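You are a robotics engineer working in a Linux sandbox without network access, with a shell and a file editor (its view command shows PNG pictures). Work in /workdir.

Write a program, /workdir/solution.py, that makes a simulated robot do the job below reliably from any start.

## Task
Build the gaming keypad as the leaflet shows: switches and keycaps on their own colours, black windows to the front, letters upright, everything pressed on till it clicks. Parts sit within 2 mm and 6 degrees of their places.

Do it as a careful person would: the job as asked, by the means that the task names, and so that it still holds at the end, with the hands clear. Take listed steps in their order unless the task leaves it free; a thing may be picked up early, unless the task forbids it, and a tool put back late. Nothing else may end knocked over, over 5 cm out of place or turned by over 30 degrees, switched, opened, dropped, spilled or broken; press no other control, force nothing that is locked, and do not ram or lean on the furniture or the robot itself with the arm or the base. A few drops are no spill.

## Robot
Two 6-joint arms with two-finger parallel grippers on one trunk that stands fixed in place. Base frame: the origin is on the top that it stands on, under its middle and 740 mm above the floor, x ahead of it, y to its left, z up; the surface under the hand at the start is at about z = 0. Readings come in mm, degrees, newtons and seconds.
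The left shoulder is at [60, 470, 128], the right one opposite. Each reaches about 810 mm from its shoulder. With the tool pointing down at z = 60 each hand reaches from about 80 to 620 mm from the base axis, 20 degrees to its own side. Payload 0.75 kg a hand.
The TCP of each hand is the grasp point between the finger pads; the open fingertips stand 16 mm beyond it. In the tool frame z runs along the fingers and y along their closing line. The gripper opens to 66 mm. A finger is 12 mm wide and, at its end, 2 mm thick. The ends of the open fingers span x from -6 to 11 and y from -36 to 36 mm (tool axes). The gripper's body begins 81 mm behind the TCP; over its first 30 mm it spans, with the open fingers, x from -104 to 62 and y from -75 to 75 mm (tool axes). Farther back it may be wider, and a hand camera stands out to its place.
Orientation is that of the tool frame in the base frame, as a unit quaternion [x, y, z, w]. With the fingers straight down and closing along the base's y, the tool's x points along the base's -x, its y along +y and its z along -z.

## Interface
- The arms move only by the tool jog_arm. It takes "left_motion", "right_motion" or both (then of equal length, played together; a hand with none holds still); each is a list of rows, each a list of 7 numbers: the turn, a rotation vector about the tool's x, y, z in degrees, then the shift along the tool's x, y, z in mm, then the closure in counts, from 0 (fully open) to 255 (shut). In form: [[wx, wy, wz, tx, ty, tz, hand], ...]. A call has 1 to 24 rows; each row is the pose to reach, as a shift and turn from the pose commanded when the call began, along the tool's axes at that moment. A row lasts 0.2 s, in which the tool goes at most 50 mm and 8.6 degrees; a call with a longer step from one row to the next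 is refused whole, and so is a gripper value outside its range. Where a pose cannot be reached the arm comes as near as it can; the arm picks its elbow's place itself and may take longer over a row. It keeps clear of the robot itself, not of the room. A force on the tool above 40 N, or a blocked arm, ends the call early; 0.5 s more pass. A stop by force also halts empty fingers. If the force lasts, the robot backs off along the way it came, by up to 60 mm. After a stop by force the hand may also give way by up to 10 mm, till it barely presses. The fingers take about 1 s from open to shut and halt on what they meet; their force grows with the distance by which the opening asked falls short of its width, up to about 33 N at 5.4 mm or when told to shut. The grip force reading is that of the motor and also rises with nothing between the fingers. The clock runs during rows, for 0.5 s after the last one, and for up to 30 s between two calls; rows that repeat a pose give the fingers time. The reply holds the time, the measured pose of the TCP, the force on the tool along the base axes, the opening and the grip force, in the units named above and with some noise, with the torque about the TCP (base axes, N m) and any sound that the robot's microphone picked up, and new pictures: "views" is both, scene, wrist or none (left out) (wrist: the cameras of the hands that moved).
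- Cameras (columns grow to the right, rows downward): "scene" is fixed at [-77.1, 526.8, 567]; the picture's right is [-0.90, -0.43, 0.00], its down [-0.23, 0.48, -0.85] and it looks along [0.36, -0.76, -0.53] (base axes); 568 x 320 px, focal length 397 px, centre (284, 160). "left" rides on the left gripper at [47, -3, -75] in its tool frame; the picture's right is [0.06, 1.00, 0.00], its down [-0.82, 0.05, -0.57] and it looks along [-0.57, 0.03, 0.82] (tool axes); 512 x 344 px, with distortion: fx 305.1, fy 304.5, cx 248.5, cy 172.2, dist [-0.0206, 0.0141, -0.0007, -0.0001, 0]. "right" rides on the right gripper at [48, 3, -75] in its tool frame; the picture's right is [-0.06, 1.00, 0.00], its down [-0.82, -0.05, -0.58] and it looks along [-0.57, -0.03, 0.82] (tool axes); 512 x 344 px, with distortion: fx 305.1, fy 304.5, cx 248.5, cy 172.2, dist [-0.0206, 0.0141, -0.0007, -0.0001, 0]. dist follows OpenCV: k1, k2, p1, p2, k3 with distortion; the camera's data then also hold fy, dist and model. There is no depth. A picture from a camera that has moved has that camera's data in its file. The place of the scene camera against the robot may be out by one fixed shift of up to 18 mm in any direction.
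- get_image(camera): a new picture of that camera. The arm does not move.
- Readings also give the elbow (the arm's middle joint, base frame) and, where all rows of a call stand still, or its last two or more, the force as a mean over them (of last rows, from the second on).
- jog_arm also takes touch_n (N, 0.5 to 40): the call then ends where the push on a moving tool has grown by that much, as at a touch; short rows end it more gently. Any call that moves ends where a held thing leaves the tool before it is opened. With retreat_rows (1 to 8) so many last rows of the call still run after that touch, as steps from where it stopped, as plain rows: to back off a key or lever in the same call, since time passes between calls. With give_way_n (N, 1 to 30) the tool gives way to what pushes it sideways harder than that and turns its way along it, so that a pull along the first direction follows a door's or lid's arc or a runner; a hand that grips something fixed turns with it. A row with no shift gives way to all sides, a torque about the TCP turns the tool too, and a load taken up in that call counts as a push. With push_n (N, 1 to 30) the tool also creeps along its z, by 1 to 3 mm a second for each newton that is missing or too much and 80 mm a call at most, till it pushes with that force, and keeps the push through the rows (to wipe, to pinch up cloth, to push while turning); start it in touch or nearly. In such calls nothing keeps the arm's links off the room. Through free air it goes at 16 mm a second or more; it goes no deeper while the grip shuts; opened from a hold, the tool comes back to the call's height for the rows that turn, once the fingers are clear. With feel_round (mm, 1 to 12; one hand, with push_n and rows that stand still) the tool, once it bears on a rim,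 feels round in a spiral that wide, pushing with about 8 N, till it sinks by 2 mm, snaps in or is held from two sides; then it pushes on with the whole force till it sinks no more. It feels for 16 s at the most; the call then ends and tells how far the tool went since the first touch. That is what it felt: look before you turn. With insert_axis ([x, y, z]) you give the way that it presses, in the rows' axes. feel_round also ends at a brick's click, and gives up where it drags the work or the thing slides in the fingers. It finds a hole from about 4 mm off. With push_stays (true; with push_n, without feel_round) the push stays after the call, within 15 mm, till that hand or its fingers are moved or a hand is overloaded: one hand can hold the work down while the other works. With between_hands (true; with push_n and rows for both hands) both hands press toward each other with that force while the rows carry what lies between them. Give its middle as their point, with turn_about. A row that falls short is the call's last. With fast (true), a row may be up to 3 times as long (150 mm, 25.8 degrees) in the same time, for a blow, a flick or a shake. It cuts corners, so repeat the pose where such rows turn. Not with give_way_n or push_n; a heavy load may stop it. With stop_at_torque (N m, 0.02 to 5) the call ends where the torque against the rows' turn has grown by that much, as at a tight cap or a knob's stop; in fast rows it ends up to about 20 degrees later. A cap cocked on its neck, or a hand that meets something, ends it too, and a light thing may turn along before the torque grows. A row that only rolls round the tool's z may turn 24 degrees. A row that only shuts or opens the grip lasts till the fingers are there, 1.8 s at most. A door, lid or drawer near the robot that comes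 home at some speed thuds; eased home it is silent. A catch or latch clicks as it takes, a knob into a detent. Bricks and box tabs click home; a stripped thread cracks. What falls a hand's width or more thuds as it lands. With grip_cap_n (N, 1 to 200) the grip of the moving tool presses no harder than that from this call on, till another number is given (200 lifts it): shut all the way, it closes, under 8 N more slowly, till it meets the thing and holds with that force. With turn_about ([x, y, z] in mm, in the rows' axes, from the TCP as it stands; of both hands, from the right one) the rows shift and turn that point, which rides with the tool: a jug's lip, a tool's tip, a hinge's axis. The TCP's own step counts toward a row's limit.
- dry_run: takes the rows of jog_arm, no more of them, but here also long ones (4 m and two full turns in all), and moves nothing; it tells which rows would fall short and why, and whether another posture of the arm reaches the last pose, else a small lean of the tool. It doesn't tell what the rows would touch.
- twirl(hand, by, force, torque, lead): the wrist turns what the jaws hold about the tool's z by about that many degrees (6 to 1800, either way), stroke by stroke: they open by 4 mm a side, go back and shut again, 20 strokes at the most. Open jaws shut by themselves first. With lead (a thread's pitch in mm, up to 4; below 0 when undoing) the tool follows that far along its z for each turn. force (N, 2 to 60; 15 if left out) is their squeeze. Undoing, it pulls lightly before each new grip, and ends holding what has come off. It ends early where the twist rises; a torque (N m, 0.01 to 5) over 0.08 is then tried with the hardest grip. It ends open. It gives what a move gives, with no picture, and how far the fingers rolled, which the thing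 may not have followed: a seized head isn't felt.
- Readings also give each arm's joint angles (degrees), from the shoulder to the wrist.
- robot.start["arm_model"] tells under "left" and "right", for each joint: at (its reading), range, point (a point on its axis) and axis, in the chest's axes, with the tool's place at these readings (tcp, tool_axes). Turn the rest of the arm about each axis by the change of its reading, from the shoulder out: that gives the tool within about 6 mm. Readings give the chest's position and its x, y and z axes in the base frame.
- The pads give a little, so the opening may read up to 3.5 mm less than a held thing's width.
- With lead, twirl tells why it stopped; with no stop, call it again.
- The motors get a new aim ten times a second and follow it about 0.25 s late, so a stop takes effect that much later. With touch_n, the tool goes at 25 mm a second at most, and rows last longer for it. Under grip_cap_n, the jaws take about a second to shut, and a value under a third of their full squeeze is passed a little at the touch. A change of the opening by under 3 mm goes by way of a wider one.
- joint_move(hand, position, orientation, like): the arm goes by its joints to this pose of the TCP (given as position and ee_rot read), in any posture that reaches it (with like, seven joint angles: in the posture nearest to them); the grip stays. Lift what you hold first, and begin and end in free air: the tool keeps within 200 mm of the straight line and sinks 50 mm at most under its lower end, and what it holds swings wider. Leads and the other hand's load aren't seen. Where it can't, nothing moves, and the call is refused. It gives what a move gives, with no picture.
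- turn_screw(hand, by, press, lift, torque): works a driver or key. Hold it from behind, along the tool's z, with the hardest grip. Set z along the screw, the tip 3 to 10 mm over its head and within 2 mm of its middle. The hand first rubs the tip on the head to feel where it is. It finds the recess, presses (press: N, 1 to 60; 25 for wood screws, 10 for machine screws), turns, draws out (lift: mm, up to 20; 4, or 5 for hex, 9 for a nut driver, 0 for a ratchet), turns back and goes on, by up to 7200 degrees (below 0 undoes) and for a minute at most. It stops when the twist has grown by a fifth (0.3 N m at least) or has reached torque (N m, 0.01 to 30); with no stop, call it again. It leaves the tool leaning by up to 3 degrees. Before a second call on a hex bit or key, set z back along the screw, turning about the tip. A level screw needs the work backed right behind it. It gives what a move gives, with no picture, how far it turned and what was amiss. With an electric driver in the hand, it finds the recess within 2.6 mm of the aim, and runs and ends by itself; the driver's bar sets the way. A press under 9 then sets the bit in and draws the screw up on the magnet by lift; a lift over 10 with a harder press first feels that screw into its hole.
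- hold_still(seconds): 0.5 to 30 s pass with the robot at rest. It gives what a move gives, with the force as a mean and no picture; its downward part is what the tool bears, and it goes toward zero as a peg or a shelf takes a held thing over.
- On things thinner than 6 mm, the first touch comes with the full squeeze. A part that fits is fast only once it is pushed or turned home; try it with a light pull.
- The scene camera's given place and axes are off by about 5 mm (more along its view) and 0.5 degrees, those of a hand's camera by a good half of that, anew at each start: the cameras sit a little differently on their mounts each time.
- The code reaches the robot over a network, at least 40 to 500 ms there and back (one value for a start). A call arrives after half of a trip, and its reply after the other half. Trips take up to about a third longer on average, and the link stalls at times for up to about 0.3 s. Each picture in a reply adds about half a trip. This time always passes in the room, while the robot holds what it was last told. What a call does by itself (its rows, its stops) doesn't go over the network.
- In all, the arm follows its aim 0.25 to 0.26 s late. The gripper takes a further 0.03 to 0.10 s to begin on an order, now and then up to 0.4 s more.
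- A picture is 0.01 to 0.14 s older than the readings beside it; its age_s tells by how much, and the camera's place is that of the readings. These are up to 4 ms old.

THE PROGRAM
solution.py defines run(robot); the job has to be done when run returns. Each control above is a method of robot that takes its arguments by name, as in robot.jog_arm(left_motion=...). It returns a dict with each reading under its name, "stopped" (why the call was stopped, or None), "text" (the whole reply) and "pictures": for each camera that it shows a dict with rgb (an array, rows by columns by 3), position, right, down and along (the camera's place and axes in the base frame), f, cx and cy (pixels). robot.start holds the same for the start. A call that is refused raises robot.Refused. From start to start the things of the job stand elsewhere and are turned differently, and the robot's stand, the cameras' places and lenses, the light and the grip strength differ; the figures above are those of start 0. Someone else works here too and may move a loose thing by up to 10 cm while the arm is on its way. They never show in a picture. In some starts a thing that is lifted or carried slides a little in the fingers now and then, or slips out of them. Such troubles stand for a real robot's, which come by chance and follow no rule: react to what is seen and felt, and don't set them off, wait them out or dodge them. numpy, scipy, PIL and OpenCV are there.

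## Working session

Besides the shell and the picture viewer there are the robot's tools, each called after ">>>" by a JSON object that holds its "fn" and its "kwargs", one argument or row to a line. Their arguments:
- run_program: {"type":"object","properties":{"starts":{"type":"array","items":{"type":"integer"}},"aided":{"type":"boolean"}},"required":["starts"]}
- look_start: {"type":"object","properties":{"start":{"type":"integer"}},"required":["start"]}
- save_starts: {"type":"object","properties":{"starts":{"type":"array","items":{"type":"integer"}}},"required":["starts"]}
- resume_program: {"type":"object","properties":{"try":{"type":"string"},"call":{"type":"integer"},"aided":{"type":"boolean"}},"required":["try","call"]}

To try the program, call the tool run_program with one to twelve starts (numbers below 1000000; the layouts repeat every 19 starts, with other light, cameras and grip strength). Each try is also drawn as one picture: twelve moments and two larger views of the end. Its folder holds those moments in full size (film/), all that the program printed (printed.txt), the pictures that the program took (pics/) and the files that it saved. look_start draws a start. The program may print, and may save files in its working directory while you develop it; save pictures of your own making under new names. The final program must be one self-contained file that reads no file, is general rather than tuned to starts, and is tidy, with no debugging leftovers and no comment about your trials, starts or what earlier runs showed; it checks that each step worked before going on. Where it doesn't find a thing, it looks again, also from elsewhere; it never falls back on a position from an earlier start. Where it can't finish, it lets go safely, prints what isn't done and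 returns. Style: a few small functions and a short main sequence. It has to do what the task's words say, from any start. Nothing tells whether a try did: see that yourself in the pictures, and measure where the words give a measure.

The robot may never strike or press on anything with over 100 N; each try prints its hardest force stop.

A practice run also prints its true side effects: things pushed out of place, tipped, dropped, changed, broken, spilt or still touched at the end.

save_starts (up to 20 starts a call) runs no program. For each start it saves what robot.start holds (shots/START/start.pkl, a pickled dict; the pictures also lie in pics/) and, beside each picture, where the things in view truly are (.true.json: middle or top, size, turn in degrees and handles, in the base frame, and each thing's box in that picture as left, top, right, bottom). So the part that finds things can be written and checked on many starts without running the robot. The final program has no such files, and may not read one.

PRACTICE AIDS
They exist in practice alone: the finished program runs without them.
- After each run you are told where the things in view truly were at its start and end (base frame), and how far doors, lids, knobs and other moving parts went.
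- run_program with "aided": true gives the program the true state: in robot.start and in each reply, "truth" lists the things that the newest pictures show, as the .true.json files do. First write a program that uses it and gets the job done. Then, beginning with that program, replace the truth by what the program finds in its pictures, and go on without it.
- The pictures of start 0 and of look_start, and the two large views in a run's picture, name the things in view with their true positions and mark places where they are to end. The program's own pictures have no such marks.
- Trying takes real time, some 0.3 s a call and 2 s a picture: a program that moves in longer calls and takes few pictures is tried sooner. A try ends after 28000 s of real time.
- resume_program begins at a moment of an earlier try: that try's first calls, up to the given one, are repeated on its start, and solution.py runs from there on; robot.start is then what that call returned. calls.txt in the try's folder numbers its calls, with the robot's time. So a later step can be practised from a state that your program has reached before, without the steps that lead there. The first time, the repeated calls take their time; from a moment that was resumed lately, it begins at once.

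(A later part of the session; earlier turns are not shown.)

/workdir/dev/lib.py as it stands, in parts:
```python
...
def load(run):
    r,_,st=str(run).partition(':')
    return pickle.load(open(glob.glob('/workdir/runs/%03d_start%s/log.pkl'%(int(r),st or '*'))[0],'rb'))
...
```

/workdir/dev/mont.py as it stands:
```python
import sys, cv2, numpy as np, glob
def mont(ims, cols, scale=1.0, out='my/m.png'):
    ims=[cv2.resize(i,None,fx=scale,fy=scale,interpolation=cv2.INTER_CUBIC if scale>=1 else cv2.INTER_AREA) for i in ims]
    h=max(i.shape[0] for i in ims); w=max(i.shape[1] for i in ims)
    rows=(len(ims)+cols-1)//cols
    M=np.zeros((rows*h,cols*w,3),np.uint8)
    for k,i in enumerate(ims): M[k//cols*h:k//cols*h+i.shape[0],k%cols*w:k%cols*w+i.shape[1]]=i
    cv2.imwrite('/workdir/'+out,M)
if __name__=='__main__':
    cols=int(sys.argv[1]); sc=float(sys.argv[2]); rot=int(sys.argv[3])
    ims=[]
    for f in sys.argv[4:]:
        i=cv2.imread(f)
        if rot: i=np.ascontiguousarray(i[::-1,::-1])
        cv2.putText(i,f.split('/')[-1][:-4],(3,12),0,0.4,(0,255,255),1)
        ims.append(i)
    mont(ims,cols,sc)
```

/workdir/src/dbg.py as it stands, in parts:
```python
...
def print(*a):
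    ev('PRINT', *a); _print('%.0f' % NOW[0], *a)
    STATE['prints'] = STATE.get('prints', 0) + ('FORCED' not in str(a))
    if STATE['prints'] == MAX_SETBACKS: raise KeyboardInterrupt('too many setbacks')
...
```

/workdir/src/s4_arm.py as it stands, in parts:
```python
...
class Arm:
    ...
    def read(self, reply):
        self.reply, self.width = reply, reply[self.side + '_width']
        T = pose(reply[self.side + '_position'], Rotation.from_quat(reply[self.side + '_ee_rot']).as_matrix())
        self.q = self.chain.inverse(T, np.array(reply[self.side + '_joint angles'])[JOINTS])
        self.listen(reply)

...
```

```bash
cd /workdir; cat src/s6*.py
```

```text
# ---------------------------------------------------------------- planning

LEANS = (-42, 30)    # how far the hand may lean before its body nears the table
CHANCE = np.random.default_rng(0)


class Grasp(NamedTuple):
    cost: float
    arm: Arm
    part: np.ndarray
    tool: np.ndarray
    opening: float
    direct: bool    # whether it needs no new grip on the way


def lean_of(T):
    """By how much a pose is turned from upright about its own y."""
    return np.degrees(np.arctan2(-T[2, 0], T[2, 2]))


def hold_for(name, spin, lean=0, along=0):
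    """The tool's pose in the axes of a thing that it grips."""
    kind = kind_of(name)
    return (level(along, 0, kind.middle, spin) @ pose(R=turn([0, lean, 0]))
            @ pose([3, 0, 16 + kind.tip - kind.middle]) @ DOWN)


def middle_of(name, T):
    return carry(T, [0, 0, kind_of(name).middle])


def span_of(name, hold):
    """How wide a thing is between the fingers."""
    return np.ptp(carry(inv(hold), SHAPES[name].corners)[:, 1])


def slant_of(name, hold):
    """By how much that differs from its width across its flats. Held on a slant, it may turn as the fingers shut."""
    return abs(span_of(name, hold) - span_of(name, pose()))


def stands_free(bench, T, tool, opening):
    """Whether a small part stands upright on a floor that the open fingers will also come down on."""
    own, *tips = over_board(bench.board, np.vstack([T[:3, 3], fingertips(tool, opening)]))
    return (max(tilt_of(T), tilt_of(tool @ DOWN)) < 1 and bench.floor(T[:3, 3]) <= 6
            and (own > 9 and max(tips) > 3 or max(tips) < -3))


def strain(arms, *points):
    """How hard it is for the better of these arms to reach all of these points."""
    reach = np.min([np.max(np.broadcast_arrays(*map(arm.distance, points)), axis=0) for arm in arms], axis=0)
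    return np.interp(reach, [480, MAX_REACH, MAX_REACH + 20, 900], [0, 12, 100, 200])


def sits_well(name, hold):
    """Whether a part that is held like this can be pressed on, with the fingers clear of its neighbours."""
    kind, misses = kind_of(name), [offset(hold, hold_for(name, spin)) for spin in (0, 180)]
    return any((np.abs(miss) < [5, 4, 4, 8, 12, 12]).all() and kind.seat + kind.tip + miss[2] > 0.2 for miss in misses)


def drawbacks(arms, bench, name, places, yaw):
    """For each of these places, how poorly a thing would stand there and how hard it would be to go on."""
    half, overhang, gap = (10, -4, 14) if name in SMALL else (CASE / 2, 6, 5)
    spin = level(0, 0, 0, yaw)
    points = places[:, None] + carry(spin, at_height(np.mgrid[-1:1:11j, -1:1:5j].reshape(2, -1).T * half, 0))
    inside = over_board(bench.board, points)
    others = np.vstack([bench.obstacles(name), carry(bench.board, RESTS)])
    room = cKDTree(others[:, :2]).query(points[..., :2], distance_upper_bound=40)[0].min(1)
    cost = (600 * ramp(np.maximum(inside.min(1) + overhang, -inside.max(1) - gap), 2, -2)
            + np.interp(room, [6, 15, 35], [900, 60, 0]) + np.interp(places[:, 0], [104, 108, 120], [600, 30, 0]))
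    if name != 'case':
        return cost + (strain(arms, places, bench.last['case'][:3, 3] + seat_of(name)[:3, 3] @ bench.last['case'][:3, :3].T)
                       + 0.1 * np.linalg.norm(places - bench.last[name][:3, 3], axis=1))
    for part in ORDER[len(bench.built):]:
        seats = places + carry(spin, seat_of(part)[:3, 3])
        cost += strain(arms, seats, *[bench.last[part][:3, 3]] if part in bench.last else [])
    return cost + 0.1 * abs(wrapped(yaw + 90))


def resting_places(arms, bench, name):
    """Poses in which a thing may be stood, with their costs, the best first."""
    places = at_height(np.mgrid[100:330:5, -300:301:10].reshape(2, -1).T, 0)
    places[:, 2] = 6.0 * (over_board(bench.board, places) > 0) - bench.shape(name).corners[:, 2].min()
    yaws = yaw_of(bench.board) + np.array([0, 180, 90, -90])
    costs = np.array([drawbacks(arms, bench, name, places, yaw) + 3 * k for k, yaw in enumerate(yaws)])
    for k, j in zip(*np.unravel_index(np.argsort(costs, axis=None), costs.shape)):
        yield costs[k, j], level(*places[j], yaws[k])


def well_placed(arms, bench):
    """Whether the case stands flat and about as handy for both arms as it can."""
    T = bench.places['case']
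    if bench.site is None or apart(T, bench.site) > 6 or np.abs(offset(T, bench.site)[3:]).max() > 4:
        least, bench.site = next(resting_places(arms, bench, 'case'))
        if tilt_of(T) > 5 or drawbacks(arms, bench, 'case', T[None, :3, 3], yaw_of(T))[0] > least + 50:
            return False
        bench.site = level(*T[:2, 3], bench.floor(T[:3, 3], 'case') - bench.keypad.corners[:, 2].min(), yaw_of(T))
    return True


def square_holds(bench, name):
    """The ways to put the fingers flat on a thing's sides: a cost, the thing's pose and the hold."""
    T = bench.places[name]
    poses = [levelled(T) if name in SMALL and tilt_of(T) < 12 else T]
    if name == 'knob':
        first = np.degrees(np.arctan2(T[2, 1], T[2, 0])) if tilt_of(T) >= 12 else -yaw_of(T)
        poses = [poses[0] @ level(0, 0, 0, first + spin) for spin in range(0, 360, 15)]
    spins = range(0, 360, 90 if name in SMALL and name != 'knob' else 180)
    for T, spin, along in product(poses, spins, [0] if name in SMALL else [0, -30, 30]):
        F = T @ level(0, 0, 0, spin)
        best = np.clip(lean_of(F), *LEANS)
        for lean in np.unique(np.clip(best + np.array([-25, 0, 25]), *LEANS)) if abs(F[2, 1]) < 0.45 else []:
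            cost = 100 * abs(F[2, 1]) + 2 * abs(lean - best) + max(lean, 0) + abs(along)
            yield cost, T, hold_for(name, spin, lean - lean_of(F), along)


def rough_holds(bench, name):
    """The same for upright fingers across a small part, however it lies."""
    T = bench.places[name]
    for yaw, depth in product(range(0, 360, 15), (11, 7, 3) if name in SMALL else ()):
        hold = inv(T) @ level(*middle_of(name, T), yaw) @ pose([3, 0, 16 - depth]) @ DOWN
        yield 175 - 5 * depth + 8 * slant_of(name, hold), T, hold


def fit_fingers(bench, name, T, hold, others):
    """Suits a hold to the floor and the neighbours. Returns a cost, the tool's pose and the opening."""
    corners, span, options = carry(T, bench.shape(name).corners), span_of(name, hold), []
    floors = bench.floor(corners, name)
    gap = (corners[:, 2] - floors).min() if floors.max() <= 6 else 0
    for play in (18, 12, 7):
        tips = fingertips(T @ hold, span + play)
        rise = max(0, (bench.floor(tips, name) + gap + 1.2 - tips[:, 2]).max())
        room = finger_room(raised(T @ hold, rise), span + play, others)
        options.append((np.interp(room, [-6, 0, 4], [500, 130, 0]) + 3 * rise ** 2 - play, rise, span + play))
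    cost, rise, opening = min(options)
    tool = raised(T @ hold, rise)
    return cost + np.interp(body_room(tool, others), [-30, 0, 15], [400, 100, 0]), tool, opening


def choose_grasp(arms, bench, name, whim):
    """The best way to take hold of a thing. With whim, chance has a say, so that what has failed is not repeated."""
    others, grasps = bench.obstacles(name), []
    others = others[np.linalg.norm(others - bench.places[name][:3, 3], axis=1) < 300]
    for cost, T, hold in (*square_holds(bench, name), *rough_holds(bench, name)):
        tightness, tool, opening = fit_fingers(bench, name, T, hold, others)
        cost += tightness + whim * CHANCE.normal()
        goal = (bench.site if name == 'case' else bench.places['case'] @ seat_of(name)) @ hold
        for arm in filter(lambda arm: arm.reaches(tool), arms):
            direct = (name == 'case' or sits_well(name, inv(T) @ tool)) and arm.reaches(goal)
            onward = strain([arm], tool[:3, 3], goal[:3, 3]) if direct else 130 + strain([arm], tool[:3, 3])
            way = min(np.abs(arm.joints_for(tool) - arm.q).max(), 100)
            grasps.append(Grasp(cost + onward + 0.15 * way, arm, T, tool, opening, direct))
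    if not grasps:
        bench.doubt(name)
        raise Setback(f'no hand can reach the {name}')
    return min(grasps, key=lambda grasp: grasp.cost)


def choose_shelf(arms, bench, arm):
    """The tool's pose in which an arm stands its load on a free spot, as upright as the hand can lean."""
    name, others = arm.load, bench.obstacles(arm.load)
    corners = bench.shape(name).corners
    for _, T in islice(resting_places(arms, bench, name), 1500):
        hand = T @ inv(arm.held) @ DOWN
        yaw, lean = np.degrees(np.arctan2(-hand[0, 1], hand[1, 1])), np.clip(lean_of(hand), *LEANS)
        tool = level(0, 0, 0, yaw) @ pose(R=turn([0, lean, 0])) @ DOWN
        lowest = np.vstack([carry(tool @ arm.held, corners), fingertips(tool, arm.width)])[:, 2].min()
        shift = T[:3, 3] - middle_of(name, tool @ arm.held)
        tool = pose([*shift[:2], carry(T, corners)[:, 2].min() - lowest]) @ tool
        if arm.reaches(tool) and body_room(tool, others) > 10:
            return tool
    raise Setback(f'there is no free spot for the {name}')


def lookouts(arms, bench, name):
    """Arms and poses from which to look for a thing: round its last place first, then all over the table."""
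    last = bench.last.get(name, bench.board)[:2, 3]
    grid = sorted(np.mgrid[70:331:130, -325:326:130].reshape(2, -1).T, key=lambda point: np.linalg.norm(point - last))
    rounds = [([last] * 3, 150), (grid, 150), ([last] * 3 + grid, 110)]
    for count, (points, height) in enumerate(rounds):
        for k, point in enumerate(points):
            for yaw in np.roll([0, 180, 90, -90], -k - count):
                T = level(*point, height, yaw) @ pose([-0.4 * height, 0, 0]) @ DOWN
                arm = min(arms, key=lambda arm: arm.distance(T[:3, 3]))
                if arm.reaches(T) and body_room(T, carry(bench.board, LEAFLET)) > 15:
                    yield arm, T
                    break
```

```bash
cd /workdir; cat src/s7*.py; cat src/dbg.py src/drop.py
```

```text
# ---------------------------------------------------------------- the steps

FIRM = (2, 0.4, 0.03, 0.03, 0.03, 1)    # how far a load may be from where it was, along and about the tool's axes
SLIDING = (1.5, 0.4, 1, 1, 2.5, 1)
FLAT = (3, 3, 0.03, 0.03, 0.03, 3)      # the same for a thing on a floor that has been felt, in base axes


def survey(arms, height):
    """Looks the table over with both hands' cameras. Returns what lies where."""
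    shots = {arm: [] for arm in arms}
    for arm, (inner, outer) in zip(arms, [(90, 280), (-10, -200)]):
        for x, y, yaw in ((160, inner, 0), (160, outer, 0), (290, outer, 180), (290, inner, 180)):
            arm.set_out(level(x, y, height, yaw) @ DOWN, 130)
            shots[arm].append(arm.shoot())
        arm.mount = find_mount(arm, shots[arm])
        arm.gains = arm.gains * white_balance([arm.view(shot) for shot in shots[arm]])
    bench = Bench(find_board(shots))
    for arm in arms:
        for shot in shots[arm]:
            bench.observe(arm.view(shot))
    for name in ('case', *ORDER):
        with suppress(Setback):
            locate(arms, bench, name)
    return bench


def get_bearings(arms):
    for height in (190, 230, 165, 210):
        try:
            return survey(arms, height)
        except Setback as why:
            print('looking round:', why)


def locate(arms, bench, name):
    """Looks for a thing until its place is known."""
    if name in bench.places:
        return
    for arm, T in lookouts(arms, bench, name):
        arm.set_out(T, 85)
        bench.merits = {other: 0.97 * merit for other, merit in bench.merits.items()}
        bench.observe(arm.look(), name)
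        if name in bench.places:
            return
    raise Setback(f'the {name} is not to be seen')


def approach(arms, bench, name, whim):
    """Brings a hand over a thing and makes sure of it from close by. Returns how to grip it."""
    grasp = choose_grasp(arms, bench, name, whim)
    for _ in range(4):
        arm, tool = grasp.arm, grasp.tool
        arm.set_out(tool @ pose([0, 0, -32 if name in SMALL else -55]), bench.travel_height())
        bench.forget(name)
        bench.observe(arm.look(), name)
        if name not in bench.places:
            bench.doubt(name)
            raise Setback(f'the {name} is not where it was seen')
        grasp = choose_grasp(arms, bench, name, whim)
        if grasp.arm is arm and (np.abs(offset(grasp.tool, tool)) < 16).all():
            return grasp
        whim = 0
    raise Setback(f'the {name} looks different each time')


def feel_floor(arm, tool, floor):
    """Touches down with the open fingertips. Returns the height of the floor as this arm has it, or None."""
    low = raised(tool, floor - fingertips(tool, arm.width)[:, 2].min())
    arm.go(raised(low, 14), raised(low, 4), pace=7)
    touched = arm.touch_down(16)
    arm.bear(2)
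    felt = arm.lowest(arm.q)
    return felt if touched and abs(felt - floor) < 4.5 else None


def pick_up(arms, bench, name, whim):
    """Grips a thing and lifts it. Returns the arm, and whether the thing can go straight on to its seat."""
    _, arm, T, tool, opening, direct = approach(arms, bench, name, whim)
    hold, felt = inv(T) @ tool, None
    arm.grip(opening)
    if name in SMALL and stands_free(bench, T, tool, opening):
        felt = feel_floor(arm, tool, bench.floor(T[:3, 3]))
    else:
        arm.creep(tool, (2, 2, 2))
    if felt is not None:
        T = level(*T[:2, 3], felt - SHAPES[name].corners[:, 2].min(), yaw_of(T))
    view = arm.look()
    T, score, *_ = view.best(bench.shape(name), [T], 20, (3, 3, 1, 0.5, 0.5, 2) if felt is None else FLAT)
    if score < 0.35:
        raise Setback(f'the {name} is not between the fingers')
    if (np.abs(carry(inv(T @ hold), arm.tool[:3, 3])) > [1.8, 1.8, 1.2]).any():
        arm.creep(T @ hold, (1.5, 1.5, 0.8))
    if name in SMALL and name != 'knob':
        T = T @ level(0, 0, 0, 90 * round(yaw_of(inv(T) @ best_spin(view, name, T).pose) / 90))
    take(arm, bench, name, T, opening)
    return arm, direct and name != 'case' and (felt is not None or name == 'frame') and sits_well(name, inv(arm.held))


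def take(arm, bench, name, T, opening):
    """Shuts the fingers on a thing that stands at T, sees how it sits in them, and lifts it."""
    arm.bear(0)
    arm.grip(0)
    hold = inv(T) @ arm.tool
    span, rough = span_of(name, hold), name in SMALL and slant_of(name, hold) > 2.5
    T = pose(-arm.tool[:3, 1] * middle_of(name, inv(hold))[1]) @ T
    sight = arm.look().best(bench.shape(name), [T], 12, FIRM if name in SMALL else SLIDING, axes=arm.tool[:3, :3])
    if not 0.5 * span < arm.width < span + 2.5 or sight.score < 0.35 and not rough:
        width = arm.width
        arm.grip(opening)
        raise Setback(f'the fingers closed to {width} mm and do not hold the {name}')
    arm.load, arm.held = name, inv(arm.tool) @ (T if sight.score < 0.35 else sight.pose)
    bench.last[name] = bench.forget(name)
    arm.go(raised(arm.tool, 25), pace=12)


def see_load(arm, bench, view):
    """Finds how the load sits in the fingers. Its depth and lean stay as they were felt, unless it has slid."""
    for spread in (FIRM, SLIDING)[arm.load not in SMALL:]:
        sight = view.best(bench.shape(arm.load), [arm.carried], 16, spread, axes=arm.tool[:3, :3])
        if sight.score > 0.4 and np.linalg.norm(offset(sight.pose, arm.carried)[:3]) < 0.8:
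            break
    if sight.score < 0.35:
        raise Setback(f'the {arm.load} is not seen in the fingers')
    arm.held = inv(arm.tool) @ sight.pose


def see_keypad(view, bench, shape, reach):
    """Finds the keypad, which stands level near where it was."""
    T = levelled(bench.places['case'])
    return view.best(shape, [raised(T, bench.site[2, 3] - T[2, 3])], reach, (4, 4, 2, 0.7, 0.7, 2))


def sight_seat(arm, bench, reach):
    """Finds the load and the keypad in one picture."""
    view = arm.look()
    see_load(arm, bench, view)
    view.cover.insert(0, (SHAPES[arm.load], arm.carried))
    sight = see_keypad(view, bench, bench.keypad, reach)
    if sight.score < 0.3 or sight.count < 60:
        bench.forget('case')
        raise Setback('the case is not where it was')
    bench.put('case', sight.pose, 2)


def over_seat(arm, bench, height, shift=0):
    """The tool's pose that has the load this high over its seat."""
    return bench.places['case'] @ pose([shift, 0, height]) @ seat_of(arm.load) @ inv(arm.held)


def line_up(arm, bench, shift):
    """Brings the load just over its seat, to a fraction of a millimetre."""
    clear = kind_of(arm.load).clear
    for attempt in range(5):
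        if not sits_well(arm.load, inv(arm.held)):
            raise Setback(f'the {arm.load} sits badly in the fingers')
        arm.creep(over_seat(arm, bench, clear, shift), (0.45, 0.45, 1.5))
        sight_seat(arm, bench, 8)
        miss = offset(bench.places['case'] @ pose([shift, 0, clear]) @ seat_of(arm.load), arm.carried)
        if np.hypot(*miss[:2]) < 0.6 + 0.1 * attempt and np.abs(miss[3:]).max() < 2 + 0.3 * attempt:
            return clear - miss[2]
    raise Setback(f'the {arm.load} does not line up')


def press_on(arm, bench):
    """Presses the load on to its seat until it clicks, and lets go."""
    name = arm.load
    arm.travel(over_seat(arm, bench, kind_of(name).clear + 22), bench.travel_height(), 25)
    sight_seat(arm, bench, 30)
    for attempt, shift in enumerate((0, 0, 1, -1)):
        height = line_up(arm, bench, shift)
        arm.clicked = False
        arm.go(pose(bench.places['case'][:3, 2] * (1.5 - height)) @ arm.tool, pace=2.5)
        for force in (5, 9, 14):
            if not arm.clicked:
                arm.bear(force + 2.5 * attempt)
        arm.bear(2)
        if not arm.clicked:
            arm.back_off(height + 3)
        if arm.clicked:
            bench.last[name] = arm.carried
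            let_go(arm)
            if not arm.clicked:
                raise Setback(f'the {name} has come off again')
            return
    raise Setback(f'the {name} does not click')


def confirm(arms, bench, arm, name):
    """Counts a part as built once a picture shows it on its seat: from where the hand is, or from elsewhere."""
    keypad = keypad_shape([*bench.built, name])
    for arm, T in [(arm, None), *islice(lookouts(arms, bench, name), 3)]:
        if T is not None:
            arm.set_out(T, 85)
        view = arm.look()
        seat = see_keypad(view, bench, keypad, 20).pose @ seat_of(name)
        if view.fit(SHAPES[name], seat, (0.5, 0.5, 0.5, 1, 1, 1), reaches=(3, 2)).score > 0.3:
            return bench.add(name)
    raise Setback(f'the {name} does not show on its seat')


def let_go(arm):
    arm.load = None
    arm.grip(arm.width + 11)
    arm.back_off(30)


def set_down(arms, bench, arm):
    """Stands the load on a free spot."""
    name = arm.load
    bench.last[name] = arm.carried
    if name != 'case':
        with suppress(Setback):
            locate(arms, bench, 'case')
    tool = choose_shelf(arms, bench, arm)
    arm.travel(raised(tool, 14), bench.travel_height(), 25)
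    arm.go(raised(tool, -5), pace=3)
    arm.bear(0)
    bench.put(name, arm.carried)
    if tilt_of(arm.carried) > 12:
        bench.forget(name)
    let_go(arm)


def recover(arms, bench, arm):
    """Leaves a hand empty and clear of all things."""
    for _ in range(3):
        try:
            if arm.load and arm.width < 4:
                bench.last[arm.load], arm.load = arm.carried, None
            arm.rise(bench.travel_height())
            return arm.load and set_down(arms, bench, arm)
        except Setback as why:
            print('clearing the hand:', why)
    if arm.load:
        with suppress(Setback):
            arm.touch_down(150)
            let_go(arm)


def mount(arms, bench, name):
    """Puts one part on the keypad, by way of whatever it takes. Returns whether it is on."""
    setbacks = 0
    for _ in range(20):
        try:
            locate(arms, bench, 'case')
            locate(arms, bench, name)
            arm, ready = pick_up(arms, bench, name if well_placed(arms, bench) else 'case', 15 * max(0, setbacks - 1))
            if ready:
                press_on(arm, bench)
                confirm(arms, bench, arm, name)
                return True
            set_down(arms, bench, arm)
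        except Setback as why:
            print(f'{name}: {why}')
            setbacks += 1
            for arm in arms:
                recover(arms, bench, arm)
    return False


def run(robot):
    left, right = arms = Arm(robot, 'left'), Arm(robot, 'right')
    left.other, right.other = right, left
    bench, missing = get_bearings(arms), list(ORDER)
    while bench and missing and mount(arms, bench, missing[0]):
        del missing[0]
    for arm in arms:
        with suppress(Setback):
            arm.park()
    print('not done: ' + ', '.join(missing) if missing else 'the keypad is built')


# ---- development hooks
import pickle, time, traceback, zlib
np.set_printoptions(precision=1, suppress=True, linewidth=220)
LOG, SHOTS, EVENTS, NOW, STATE = [], [], [], [0.0], {}
def ev(*a):
    EVENTS.append('%6.1f ' % NOW[0] + ' '.join(str(x) for x in a))
def pp(T): return '[%.1f %.1f %.1f y%.1f t%.1f]' % (*T[:3, 3], yaw_of(T), tilt_of(T))
def nm(shape): return next((n for n, s in SHAPES.items() if s is shape), 'keypad')
def wrap(owner, name, after=None, before=None):
    f = getattr(owner, name) if owner else globals()[name]
    def g(*a, **k):
        if before: before(*a, **k)
        out = f(*a, **k)
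        if after: after(out, *a, **k)
        return out
    setattr(owner, name, g) if owner else globals().__setitem__(name, g)
def _read(out, self, reply):
    NOW[0] = reply['t']
    if NOW[0] > MAX_T: raise KeyboardInterrupt('too long')
    LOG.append(dict(side=self.side, q=self.q, leads=self.leads.copy(), r={k: v for k, v in reply.items() if k not in ('pictures', 'arm_model', 'text', 'truth')}))
    if reply.get('stopped') or reply.get('heard'): ev('!', self.side, reply.get('stopped'), reply.get('heard'))
    if 'out of reach' in reply.get('text', ''): ev('!', reply['text'][reply['text'].index('out of reach'):][:150].split('\n')[0])
wrap(Arm, 'read', _read)
wrap(Arm, 'play', lambda out, self, *a: LOG[-1].update(aim=self.aim))
def _shoot(out, self):
    b = STATE.get('bench')
    SHOTS.append(dict(side=self.side, shot=out, t=NOW[0], call=len(LOG) - 2 + len(SHOTS) + 1, load=self.load, held=self.held.copy(), tool=self.tool, mount=self.mount, gains=self.gains, fits=[],
                      bench=b and dict(board=b.board, places=dict(b.places), last=dict(b.last), built=list(b.built), merits=dict(b.merits))))
    ev('#%d' % (len(SHOTS) - 1), 'call', SHOTS[-1]['call'], self.side, pp(self.tool @ DOWN), 'w', self.width)
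wrap(Arm, 'shoot', _shoot)
def _view(out, self, shot):
    s = next(s for s in SHOTS if s['shot'] is shot); s.update(tool=self.tool_at(shot[1]), mount=self.mount, gains=self.gains); out.log = s['fits']
wrap(Arm, 'view', _view)
DEPTH = [0]
_best = View.best
def best(self, shape, guesses, *a, **k):
    s = _best(self, shape, guesses, *a, **k)
    if not DEPTH[0] and s.count:
        self.log.append((nm(shape), tuple(s)))
        ev('    fit', nm(shape), pp(s.pose), '%.2f/%d' % (s.score, s.count), offset(s.pose, guesses[-1]) if len(guesses) == 1 else '')
    return s
View.best = best
def _recog(fn, label):
    f = globals()[fn]
    def g(view, *a):
        DEPTH[0] += 1; s = f(view, *a); DEPTH[0] -= 1
        name = label or a[0]
        if s.trust > 0.7 and not DEPTH[0]:
            view.log.append((name, tuple(s)))
            if STATE.get('bench'): ev('    ' + fn, name, pp(s.pose), 'trust %.2f score %.2f' % (s.trust, s.score))
        return s
    globals()[fn] = g
_recog('find_key', None); _recog('find_knob', 'knob'); _recog('best_spin', None)
wrap(None, 'feel_floor', lambda o, arm, tool, floor: ev('  felt', o is not None, 'floor', floor, 'calls', len(LOG) - STATE['n'], 'tips %.1f' % fingertips(arm.tool, arm.width)[:, 2].min(), LOG[-2]['r'][arm.side + '_wrist_force']), lambda *a: STATE.update(n=len(LOG)))
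wrap(None, 'take', lambda o, arm, bench, *a: ev('    took', min((offset(inv(arm.held), hold_for(arm.load, s)) for s in (0, 180)), key=lambda v: abs(v[3:]).max())))
def _home(arm):
    if arm.clicked and arm.load and HOME:
        b = STATE['bench']; keep = b.places.get('case'), arm.held
        try: ev('  home'); sight_seat(arm, b, 12)
        except Setback as why: ev('  home', why)
        b.put('case', keep[0], 2); arm.held = keep[1]; arm.clicked = True
HOME, MAX_SETBACKS, MAX_T = False, 14, 2200
wrap(None, 'let_go', None, _home)
wrap(None, 'set_down', None, lambda arms, bench, arm: setattr(arm, 'clicked', False))
def _bear(b, arms, height):
    STATE['bench'] = b
    ev('board', pp(b.board), [a.error for a in arms])
    for n, T in b.places.items(): ev('   ', n, pp(T), '%.2f' % b.merits[n])
wrap(None, 'survey', _bear)
wrap(None, 'choose_grasp', lambda g, arms, bench, name, whim: ev('grasp', name, g.arm.side, pp(g.tool @ DOWN), 'cost %.0f open %.0f' % (g.cost, g.opening)))
wrap(None, 'choose_shelf', lambda T, arms, bench, arm: ev('shelf', arm.load, pp(T @ arm.held)))
wrap(None, 'mount', None, lambda arms, bench, name: ev('=====', name))
wrap(None, 'see_load', lambda o, arm, bench, view: ev('    held', min((offset(inv(arm.held), hold_for(arm.load, s)) for s in (0, 180)), key=lambda v: abs(v[3:]).max())))
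wrap(None, 'sight_seat', lambda o, arm, bench, reach: ev('    rel', offset(inv(bench.places['case']) @ arm.carried, seat_of(arm.load))))
wrap(Arm, 'creep', lambda o, self, goal, within: ev('  creep', carry(inv(goal), self.tool[:3, 3]), 'calls', len(LOG) - STATE['n']), lambda *a: STATE.update(n=len(LOG)))
wrap(Arm, 'bear', lambda o, self, f: ev('  bear', f, self.reply[self.side + '_wrist_force'], offset(inv(STATE['bench'].last['case']) @ self.carried, seat_of(self.load))[:3] if self.load in ORDER else ''))
wrap(Arm, 'grip', lambda o, self, w: ev('  grip %.1f' % w, self.width))
def _conf(o, arms, bench, arm, name):
    v = arm.view(SHOTS[-1]['shot']); DEPTH[0] += 1; T = see_keypad(v, bench, bench.keypad, 20).pose; DEPTH[0] -= 1
    k = ORDER.index(name)
    ss = [(n, v.fit(SHAPES[n], T @ seat_of(n), (0.5, 0.5, 0.5, 1, 1, 1), reaches=(3, 2))) for n in ORDER[k:k + 2]]
    ev('  confirm', *['%s %.2f/%d' % (n, s.score, s.count) for n, s in ss])
wrap(None, 'confirm', _conf)
DROPS, DICE = {}, np.random.default_rng()
def _drop(o, arm, bench, reach):
    name = arm.load
    if DROP and name not in DROPS and len(bench.built) >= DROP_FROM:
        DROPS[name] = 1
        if DICE.random() > DROP: return
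        small = name in SMALL; s = 1 if small else 0.25
        T = over_seat(arm, bench, DICE.uniform(22, 34) + 12 * (not small)) @ arm.held @ pose([0, 0, kind_of(name).middle])
        step = np.r_[DICE.normal(0, 6, 2), 0, DICE.uniform(-22, 22) * s, DICE.uniform(-22, 22) * s, DICE.uniform(-40, 40) * s]
        arm.go(moved(T, step) @ inv(arm.held @ pose([0, 0, kind_of(name).middle])))
        bench.last[name], arm.load = arm.carried, None
        arm.grip(min(66, arm.width + 14))
        raise Setback('FORCED DROP')
DROP, DROP_FROM = 0, 0
wrap(None, 'sight_seat', _drop)
_print = print
def print(*a):
    ev('PRINT', *a); _print('%.0f' % NOW[0], *a)
    STATE['prints'] = STATE.get('prints', 0) + ('FORCED' not in str(a))
    if STATE['prints'] == MAX_SETBACKS: raise KeyboardInterrupt('too many setbacks')
_run = run
def run(robot):
    t0 = time.process_time()
    try:
        _run(robot)
    except BaseException:
        _print(traceback.format_exc()[-200:])
    finally:
        _print('t %.0f cpu %.0f shots %d calls %d' % (NOW[0], time.process_time() - t0, len(SHOTS), len(LOG)))
        open('events.txt', 'w').write('\n'.join(EVENTS) + '\n')
        pickle.dump(dict(log=LOG, shots=SHOTS, start={k: v for k, v in robot.start.items() if k != 'pictures'}), open('log.pkl', 'wb'))
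DROP, DROP_FROM, MAX_SETBACKS, MAX_T = 1, int(DICE.choice([0, 1, 3, 5, 5, 7, 9])), 12, 1700
```

```bash
cd /workdir; cp -r src bak/c; cat dev/ed.py dev/lib.py dev/show.py dev/reobs.py dev/crop.py dev/obs.sh; ls runs | tail -12; ls runs/023_start166
```

```text
def sub(f,a,b,n=1):
    s=open('/workdir/src/'+f).read(); assert s.count(a)>=1,(f,a); open('/workdir/src/'+f,'w').write(s.replace(a,b) if n==0 else s.replace(a,b,n))
def between(f,a,b,new):
    s=open('/workdir/src/'+f).read(); i=s.index(a); j=s.index(b,i) if b else len(s); open('/workdir/src/'+f,'w').write(s[:i]+new+s[j:])
import glob, json, pickle, sys, time, os
for f in sorted(glob.glob('/workdir/src/s[0-9]*.py')): exec(compile(open(f).read(), f, 'exec'))
sys.path.insert(0,'/workdir/dev')
from mont import mont
np.set_printoptions(precision=2, suppress=True, linewidth=220)
def short(n): return n.replace('key switch', 'switch').replace('keycap', 'cap').replace('keypad top ', '').replace('keypad case', 'case').replace('volume ', '')
def load(run):
    r,_,st=str(run).partition(':')
    return pickle.load(open(glob.glob('/workdir/runs/%03d_start%s/log.pkl'%(int(r),st or '*'))[0],'rb'))
def view_of(s): return View(s['picture'], s['eye'].copy(), [(hand_shape(s['width']), s['tool'])])
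def overlay(view, items, zoom=2, roi=None, text=None, cover=True):
    im=cv2.resize(view.rgb.clip(0,255)[...,::-1].astype(np.uint8),None,fx=zoom,fy=zoom,interpolation=cv2.INTER_CUBIC)
    for n,(shape,T) in enumerate(items):
        keep=view.cover; view.cover=list(items[n+1:])+keep; uv=view.edges(shape,T,items[:n])[1]; view.cover=keep
        for p in (uv+.5)*zoom-.5: cv2.circle(im,tuple(int(v) for v in np.round(p*4)),3,(255,0,255),-1,cv2.LINE_AA,2)
    if roi is not None:
        x,y,r=roi; im=cv2.getRectSubPix(im,(int(2*r*zoom),int(2*r*zoom)),(float(x*zoom),float(y*zoom)))
    im=np.ascontiguousarray(im[::-1,::-1])
    if text: cv2.putText(im,text,(3,14),0,.45,(0,255,255),1)
    return im
def mkview(x): return View(x[0],x[1]@x[2],[(hand_shape(x[3]),x[1])],x[4])
# usage: show.py run zoom radius name shot...   (overlay of logged fits, cropped round `name`)
exec(open('/workdir/dev/lib.py').read())
def getview(s):
    p,q,w=s['shot']; return View(p,s['tool']@s['mount'],[(hand_shape(w),s['tool'])],s['gains'])
def shape_of(n,s): return keypad_shape(s['bench']['built']) if n=='keypad' else SHAPES[n]
if __name__=='__main__':
    D=load(sys.argv[1]); zoom=float(sys.argv[2]); r=int(sys.argv[3]); name=sys.argv[4].replace('_',' '); ims=[]
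    for k in sys.argv[5:]:
        raw=k.endswith('r'); s=D['shots'][int(k.rstrip('r'))]; v=getview(s)
        fits=[(n,Sight(*t)) for n,t in s['fits']]
        mine=[f for n,f in fits if n==name]; best=max(mine,key=lambda f:f.trust) if mine else None
        items=[(shape_of(n,s),f.pose) for n,f in fits if n in('keypad','case','frame') and f.score>.4 and n!=name]+([(shape_of(name,s),best.pose)] if best else [])
        c=v.project(carry(best.pose,[0,0,4])) if best else (256,172)
        ims.append(overlay(v,[] if raw else items,zoom,(*c,r) if r else None,k+(' %.2f %.2f'%(best.look,best.score) if best else '')))
    mont(ims,max(1,int(1650//ims[0].shape[1])))
# re-run observe on logged shots: reobs.py RUN:START name shots...
exec(open('/workdir/dev/show.py').read().split("if __name__")[0])
def pp(T): return '[%.1f %.1f %.1f z(%.2f %.2f %.2f) r%.2f]' % (*T[:3, 3], *T[:3,2], min(abs(T[2,0]),abs(T[2,1])))
def bench_of(s):
    b=s['bench']; B=Bench(b['board'])
    for n in b['built']: B.built.append(n)
    B.keypad=keypad_shape(B.built); B.places=dict(b['places']); B.last=dict(b['last']); B.merits=dict(b['merits']); return B
FOUND=[]
def spy(fn):
    f=globals()[fn]
    def g(view,*a):
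        s=f(view,*a); FOUND.append((a[0] if fn=='find_key' else 'knob',s)); return s
    globals()[fn]=g
spy('find_key'); spy('find_knob')
def reobs(s,name):
    v=getview(s); B=bench_of(s); B.forget(name); FOUND.clear(); t=time.process_time(); B.observe(v,name)
    return v,B,sorted([x for n,x in FOUND if n==name],key=lambda x:-x.trust),time.process_time()-t
if __name__=='__main__':
    D=load(sys.argv[1]); name=sys.argv[2].replace('_',' ')
    for k in map(int,sys.argv[3:]):
        v,B,ss,t=reobs(D['shots'][k],name)
        print(k,'%.1fs'%t,name in B.places,len(ss),*['%s %.2f/%.2f'%(pp(x.pose),x.look,x.score) for x in ss[:2]])
exec(open('/workdir/dev/show.py').read().split("if __name__")[0])
D=load(sys.argv[1]); P=np.array(eval(sys.argv[2]),float); ims=[]
for k in map(int,sys.argv[3:]):
    s=D['shots'][k]; v=getview(s); c=v.project(P)
    if v.shown(P[None])>0: ims.append(overlay(v,[],5,(*c,40),str(k)))
mont(ims[:12],4)
export OMP_NUM_THREADS=1 OPENBLAS_NUM_THREADS=1; cd /workdir
python3 dev/t16.py 0 > my/o1.txt 2>&1 & python3 dev/t16.py 1 > my/o2.txt 2>&1; wait; tail -qn 5 my/o1.txt my/o2.txt; python3 dev/t17.py $1
022_start150
022_start151
023_start153
023_start155
023_start156
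023_start158
023_start161
023_start165
023_start166
023_start167
023_start169
023_start170
calls.txt
events.txt
film
film.png
log.pkl
pics
printed.txt
solution.py
```

```bash
cd /workdir; sed -n 1,140p runs/023_start166/events.txt | cut -c1-190
```

```text
   4.5 #0 call 3 left [159.9 89.7 194.9 y0.1 t1.2] w 66.0
   7.0 #1 call 5 left [158.9 281.2 193.2 y-0.2 t1.1] w 66.0
  13.7 #2 call 8 left [287.8 279.6 191.4 y-179.8 t0.9] w 66.0
  16.1 #3 call 10 left [291.9 91.2 191.8 y-179.9 t0.6] w 66.0
  24.4 #4 call 13 right [163.2 -9.6 190.3 y0.1 t0.7] w 66.2
  26.8 #5 call 15 right [159.3 -198.6 189.7 y0.1 t0.7] w 66.2
  33.5 #6 call 18 right [288.2 -198.9 192.4 y179.8 t0.7] w 66.2
  35.9 #7 call 20 right [289.4 -9.4 191.2 y179.7 t0.0] w 66.2
  35.9     fit frame [423.5 118.8 9.4 y-111.7 t5.8] 0.47/397 
  35.9     fit case [138.6 18.9 19.9 y94.6 t8.9] 0.85/476 
  35.9     fit frame [364.9 104.5 35.8 y-131.4 t5.3] 0.22/143 
  35.9     fit case [137.8 22.3 19.7 y93.2 t8.8] 0.38/56 [-0.8  3.5 -0.2  0.1  0.1 -1.4]
  35.9     fit case [140.6 22.6 19.7 y92.3 t10.2] 0.60/33 [ 2.   3.8 -0.2 -0.3 -1.3 -2.3]
  35.9     fit frame [277.1 1.2 16.6 y-90.0 t1.6] 0.58/400 
  35.9     fit case [137.6 19.0 18.9 y95.2 t10.0] 0.72/900 
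  35.9     fit frame [276.2 0.5 15.3 y-89.9 t0.3] 0.82/406 
  35.9     fit case [138.7 18.8 19.5 y94.7 t11.3] 0.92/195 
  35.9     fit case [138.4 20.4 18.9 y94.9 t12.6] 0.86/57 [ 0.8  1.4  0.   0.8 -2.7 -0.2]
  35.9     fit frame [276.1 2.3 10.9 y-89.7 t2.7] 0.61/212 
  35.9     fit case [141.8 6.7 18.1 y96.9 t10.3] 0.11/64 [  4.2 -12.3  -0.8   0.2  -0.3   1.7]
  35.9     fit frame [275.1 -0.6 10.3 y-90.2 t6.2] 0.70/362 
  35.9     fit case [139.0 19.1 21.0 y94.2 t9.6] 0.72/1150 
  35.9 board [232.8 0.5 0.0 y-89.8 t0.0] [array([-0.1, -0.4,  0.2, -0.1, -0.3, -5.3]), array([ 0.5,  0.4, -0.7, -1.5, -0.2,  0.8])]
  35.9     white switch [175.8 155.1 15.0 y-87.9 t1.8] 1.21
  35.9     red switch [177.4 202.0 9.8 y-89.9 t2.7] 1.15
  35.9     yellow cap [177.6 -109.8 8.2 y-89.9 t0.9] 1.19
  35.9     blue switch [225.1 133.4 10.3 y-90.1 t1.7] 1.16
  35.9     red cap [225.3 -132.6 7.5 y-89.9 t0.1] 1.32
  35.9     knob [213.1 23.0 8.5 y-3.1 t1.7] 1.28
  35.9     frame [276.2 0.5 15.3 y-89.9 t0.3] 1.05
  35.9     green switch [178.1 112.5 9.1 y-89.3 t3.6] 1.15
  35.9     green cap [225.7 -178.2 6.2 y-89.9 t0.9] 1.28
  35.9     yellow switch [223.4 176.3 14.4 y-90.5 t4.2] 1.09
  35.9     white cap [178.8 -153.4 4.3 y-89.9 t3.9] 1.19
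  35.9     blue cap [178.1 -199.7 7.1 y-89.5 t0.9] 1.28
  35.9     case [139.0 19.1 21.0 y94.2 t9.6] 1.41
  35.9 ===== red switch
  35.9 grasp case left [137.6 27.0 25.9 y92.1 t26.6] cost 90 open 65
  79.0 #8 call 24 left [130.1 48.5 77.5 y92.2 t27.4] w 66.0
  79.0     fit frame [281.1 2.2 10.6 y-89.5 t2.6] 0.87/148 
  79.0     fit case [138.0 19.6 21.0 y94.6 t10.5] 0.83/550 
  79.0     find_key green switch [177.5 111.8 10.9 y-89.4 t3.0] trust 1.14 score 0.75
  79.0     find_knob knob [211.8 22.8 7.7 y-1.1 t1.8] trust 1.21 score 0.82
  79.0 grasp case left [136.5 27.7 25.7 y92.3 t28.2] cost 80 open 65
  82.0   grip 65.3 66.0
  84.9   creep [ 0.8 -1.5 -0.4] calls 1
  84.9 #9 call 27 left [137.9 27.3 26.7 y91.6 t28.5] w 66.0
  84.9     fit case [137.8 20.3 21.3 y94.4 t10.5] 0.75/608 [-0.2  0.6  0.3  0.8 -0.1 -0.1]
  86.0   bear 0 [-0.4, 1.7, -1.2] 
  87.7   grip 0.0 48.2
  87.7 #10 call 30 left [136.5 27.5 26.7 y91.1 t28.5] w 48.2
  87.7     fit case [138.2 20.1 21.2 y94.8 t10.7] 0.74/578 [-0.1 -0.2 -0.1  0.  -0.2  0.3]
  89.5     took [ 4.4  0.  -1.8 -0.9 25.6 -1.2]
  89.5 shelf case [119.9 -10.0 16.5 y-89.8 t1.2]
 102.5   bear 0 [-1.8, 1.3, -2.2] 
 103.5   grip 58.9 58.7
 105.2 grasp red switch left [177.4 199.0 28.4 y-89.9 t0.0] cost -3 open 33
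 109.0 ! out of reach, approached as far as the arm can: row 1 (row 1: the arm is stretched; short by 11.0 mm and 2.0 degrees)
 109.0 PRINT red switch: the left arm cannot get there
 109.0 grasp red switch left [180.4 202.0 28.4 y0.1 t0.0] cost 127 open 33
 114.3 #11 call 41 left [179.0 202.5 59.6 y0.4 t0.8] w 66.1
 114.3     find_key red switch [177.0 201.4 11.6 y-88.9 t2.9] trust 1.15 score 0.74
 114.3     find_key white switch [177.0 155.5 11.0 y-90.2 t2.7] trust 1.11 score 0.81
 114.3     find_key white cap [177.9 157.2 6.6 y4.5 t18.2] trust 0.75 score 0.54
 114.3     find_key red switch [177.0 201.4 11.5 y-88.8 t2.9] trust 1.15 score 0.74
 114.3     find_key yellow switch [223.9 178.4 12.2 y-89.5 t0.9] trust 1.14 score 0.75
 114.3 grasp red switch left [180.0 201.4 30.2 y1.1 t0.0] cost 113 open 33
 119.7   grip 33.1 33.2
 125.0   bear 2 [-0.1, 1.2, 6.5] 
 125.0   felt True floor 6.0 calls 4 tips 7.0 [0.3, 1.2, 12.4]
 125.0 #12 call 47 left [179.8 200.9 23.2 y1.1 t0.6] w 33.5
 125.0     fit red switch [176.6 201.4 11.7 y-89.1 t0.0] 0.62/235 [-0.4 -0.  -0.   0.  -0.  -0.2]
 131.9   creep [-0.1 -1.4  0.4] calls 2
 131.9     best_spin red switch [176.9 201.5 11.7 y-89.2 t3.2] trust 1.18 score 0.78
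 132.9   bear 0 [0.3, -0.7, -0.4] 
 134.1   grip 0.0 14.2
 134.1 #13 call 52 left [179.8 200.0 29.8 y1.0 t0.5] w 14.2
 134.1     fit red switch [176.8 199.9 11.8 y-88.4 t0.0] 0.68/187 [ 0.2  0.2 -0.   0.   0.   0.7]
 135.9     took [-2.9  3.  -0.6 -0.5 -0.4 89.3]
 135.9 shelf red switch [170.0 210.0 10.1 y-89.8 t0.5]
 142.2   bear 0 [1.6, -1.3, 3.0] [-167.1   51.6   -7.1]
 143.2   grip 25.2 25.2
 145.0 grasp red switch left [174.2 207.7 30.2 y0.3 t0.0] cost 113 open 33
 147.4 #14 call 60 left [173.6 210.9 60.2 y0.2 t0.4] w 65.7
 147.4     find_key red switch [171.6 207.1 11.3 y-91.3 t2.4] trust 1.15 score 0.74
 147.4     find_key red switch [171.5 207.1 11.4 y-91.3 t2.5] trust 1.15 score 0.73
 147.4     find_key yellow switch [222.7 178.6 13.4 y-89.9 t2.2] trust 1.10 score 0.69
 147.4 grasp red switch left [174.6 207.0 29.9 y-1.3 t0.0] cost 113 open 33
 152.9   grip 33.1 32.9
 158.4   bear 2 [-1.1, 0.1, 6.3] 
 158.4   felt True floor 6.0 calls 4 tips 6.9 [-1.2, 0.9, 10.1]
 158.4 #15 call 66 left [173.9 205.8 23.0 y-1.1 t0.5] w 33.3
 158.4     fit red switch [171.1 207.6 11.6 y-91.2 t0.0] 0.68/218 [-0.4  0.5  0.  -0.   0.   0.1]
 165.6   creep [-0.3  0.1  0.9] calls 2
 165.6     best_spin red switch [170.7 207.5 12.3 y-91.0 t0.4] trust 1.15 score 0.70
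 166.5   bear 0 [0.8, 0.3, -0.3] 
 167.7   grip 0.0 14.4
 167.7 #16 call 71 left [173.9 207.5 29.2 y-0.7 t0.5] w 14.4
 167.7     fit red switch [171.1 207.5 11.6 y-89.6 t0.0] 0.70/189 [-0.1  0.1 -0.   0.   0.   1.6]
 169.6     took [-3.   2.9 -1.  -0.6 -0.1 88.9]
 169.6 shelf red switch [170.0 210.0 10.0 y-89.8 t0.4]
 175.8   bear 0 [0.2, -0.4, 4.5] [-166.2   49.6   -7.1]
 176.8   grip 25.4 25.3
 178.6 grasp red switch left [172.2 206.8 30.1 y0.5 t0.0] cost 113 open 33
 181.1 #17 call 79 left [171.3 210.0 61.0 y0.2 t0.4] w 65.7
 181.1     find_key red switch [169.6 207.0 11.0 y-90.2 t2.0] trust 1.15 score 0.72
 181.1     find_key red switch [169.6 207.0 10.9 y-90.2 t2.0] trust 1.15 score 0.72
 181.1     find_key yellow switch [223.9 178.1 12.3 y-89.5 t0.8] trust 1.12 score 0.76
 181.1 grasp red switch left [172.6 207.0 29.6 y-0.2 t0.0] cost 113 open 33
 187.2   grip 33.1 32.8
 192.7   bear 2 [0.1, -0.1, -0.3] 
 192.7   felt True floor 6.0 calls 4 tips 7.0 [0.7, 0.5, 8.3]
 192.7 #18 call 85 left [170.2 206.5 23.0 y0.5 t0.4] w 32.8
 192.7     fit red switch [169.3 207.0 11.7 y-89.1 t0.0] 0.65/230 [-0.3  0.1  0.   0.  -0.   1.1]
 196.7   creep [ 0.1 -0.7 -0.4] calls 1
 196.7     best_spin red switch [169.2 207.0 12.0 y-89.0 t0.7] trust 1.13 score 0.68
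 197.9   bear 0 [0.9, -0.2, -1.3] 
 199.1   grip 0.0 14.1
 199.1 #19 call 89 left [171.5 206.4 30.5 y1.2 t0.3] w 14.1
 199.1     fit red switch [169.4 206.4 11.7 y-89.1 t0.0] 0.69/185 [ 0.2  0.1 -0.   0.  -0.   0. ]
 201.0     took [  3.1   2.1   0.3  -0.3  -0.2 -89.7]
 201.0 shelf red switch [170.0 210.0 10.0 y-89.8 t0.0]
 207.1   bear 0 [0.1, -1.1, -0.1] [-167.3   49.8   -7.4]
 208.1   grip 25.1 24.9
 210.1 grasp red switch left [172.4 207.9 29.8 y0.6 t0.0] cost 113 open 33
 212.5 #20 call 97 left [171.6 209.8 62.4 y0.5 t0.4] w 65.9
 212.5     find_key red switch [170.0 208.1 10.6 y-89.7 t2.3] trust 1.15 score 0.72
 212.5     find_key red switch [170.0 208.1 10.5 y-89.7 t2.3] trust 1.15 score 0.72
 212.5     find_key yellow switch [222.5 178.0 13.7 y-91.0 t3.8] trust 1.08 score 0.69
 212.5 grasp red switch left [173.0 208.1 29.2 y0.3 t0.0] cost 113 open 33
 218.4   grip 33.1 33.6
 223.9   bear 2 [0.8, 0.8, -1.1] 
 223.9   felt True floor 6.0 calls 4 tips 7.1 [-0.9, 0.9, 8.7]
 223.9 #21 call 103 left [171.4 208.7 23.1 y0.5 t0.5] w 33.7
 223.9     fit red switch [169.3 208.2 11.8 y-90.2 t0.0] 0.69/237 [-0.7  0.2  0.  -0.  -0.  -0.5]
 227.7   creep [ 0.7 -0.6  0.1] calls 1
 227.7     best_spin red switch [169.0 208.2 12.0 y-90.0 t1.0] trust 1.14 score 0.70
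 228.7   bear 0 [-0.1, -1.3, -0.6] 
 229.9   grip 0.0 14.1
 229.9 #22 call 107 left [171.0 207.5 30.3 y-0.0 t0.4] w 14.1
```

```bash
cd /workdir; cat > /tmp/a.py <<'E'
exec(open('/workdir/dev/lib.py').read())
D=load('23:166')
for l in D['log']:
    r=l['r']
    if 88<r['t']<116 and l['side']=='left': print(r['t'], r['left_position'], l['q'], l.get('aim'), r['left_wrist_force'])
E
python3 /tmp/a.py; sed -n 30,42p runs/023_start166/calls.txt | cut -c1-400
```

```text
89.5 [137.7, 33.5, 39.8] [  84.78   13.27  115.51  -22.97   28.74 -160.57] [  84.66   11.59  114.3   -21.5    28.23 -162.13] [-0.1, -0.6, -9.7]
96.2 [155.1, -29.8, 107.6] [ 81.57  46.34  42.15  -6.21 105.91 -36.67] None [-1.9, 7.4, -8.9]
99.2 [117.0, -16.2, 24.2] [ 84.56  56.35  41.83  -3.22 108.73  -2.12] [ 84.39  54.17  42.08  -2.51 108.75  -1.86] [0.5, -7.6, -7.6]
101.7 [117.3, -16.2, 20.7] [ 84.37  55.58  43.74  -2.8  106.76  -1.78] [ 84.    54.91  43.96  -2.32 106.02  -1.49] [-2.2, 1.3, 0.9]
102.5 [117.3, -16.2, 20.6] [ 84.37  55.58  43.75  -2.8  106.75  -1.78] [ 84.25  55.27  43.34  -2.45 106.99  -2.06] [-1.8, 1.3, -2.2]
103.5 [118.1, -16.7, 23.7] [ 84.41  55.59  43.14  -3.13 107.33  -1.8 ] [ 84.25  55.27  43.34  -2.45 106.99  -2.06] [-0.7, 5.9, 0.1]
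105.2 [119.9, -31.6, 50.6] [ 84.41  61.95  25.51  -3.5  118.52  -2.61] [ 84.57  61.2   27.22  -3.08 117.77  -2.76] [-0.6, 6.6, 0.4]
107.5 [122.4, -41.4, 67.7] [ 84.43  65.    15.33  -4.23 122.58  -3.29] [ 84.28  65.19  15.04  -3.58 122.45  -3.65] [-0.6, 1.2, 0.4]
109.0 [124.0, -46.6, 70.3] [ 84.4   66.56  11.22  -4.57 123.26  -3.73] [ 66.42  -1.15 126.48   0.61  55.83 -18.53] [-0.2, 1.2, -0.5]
114.3 [178.2, 202.1, 58.3] [ 65.8   -2.45 127.49   0.73  54.83  71.07] [ 65.63  -1.43 126.82   0.69  55.75  71.09] [-0.3, -0.6, 1.4]
30 87.8 s get_image
31 89.5 s jog_arm
32 96.2 s jog_arm
33 99.2 s jog_arm
34 101.7 s jog_arm
35 102.5 s jog_arm
36 103.5 s jog_arm
37 105.2 s jog_arm
38 107.5 s jog_arm
39 109.0 s jog_arm
40 114.3 s jog_arm
41 114.5 s get_image
42 119.7 s jog_arm
```

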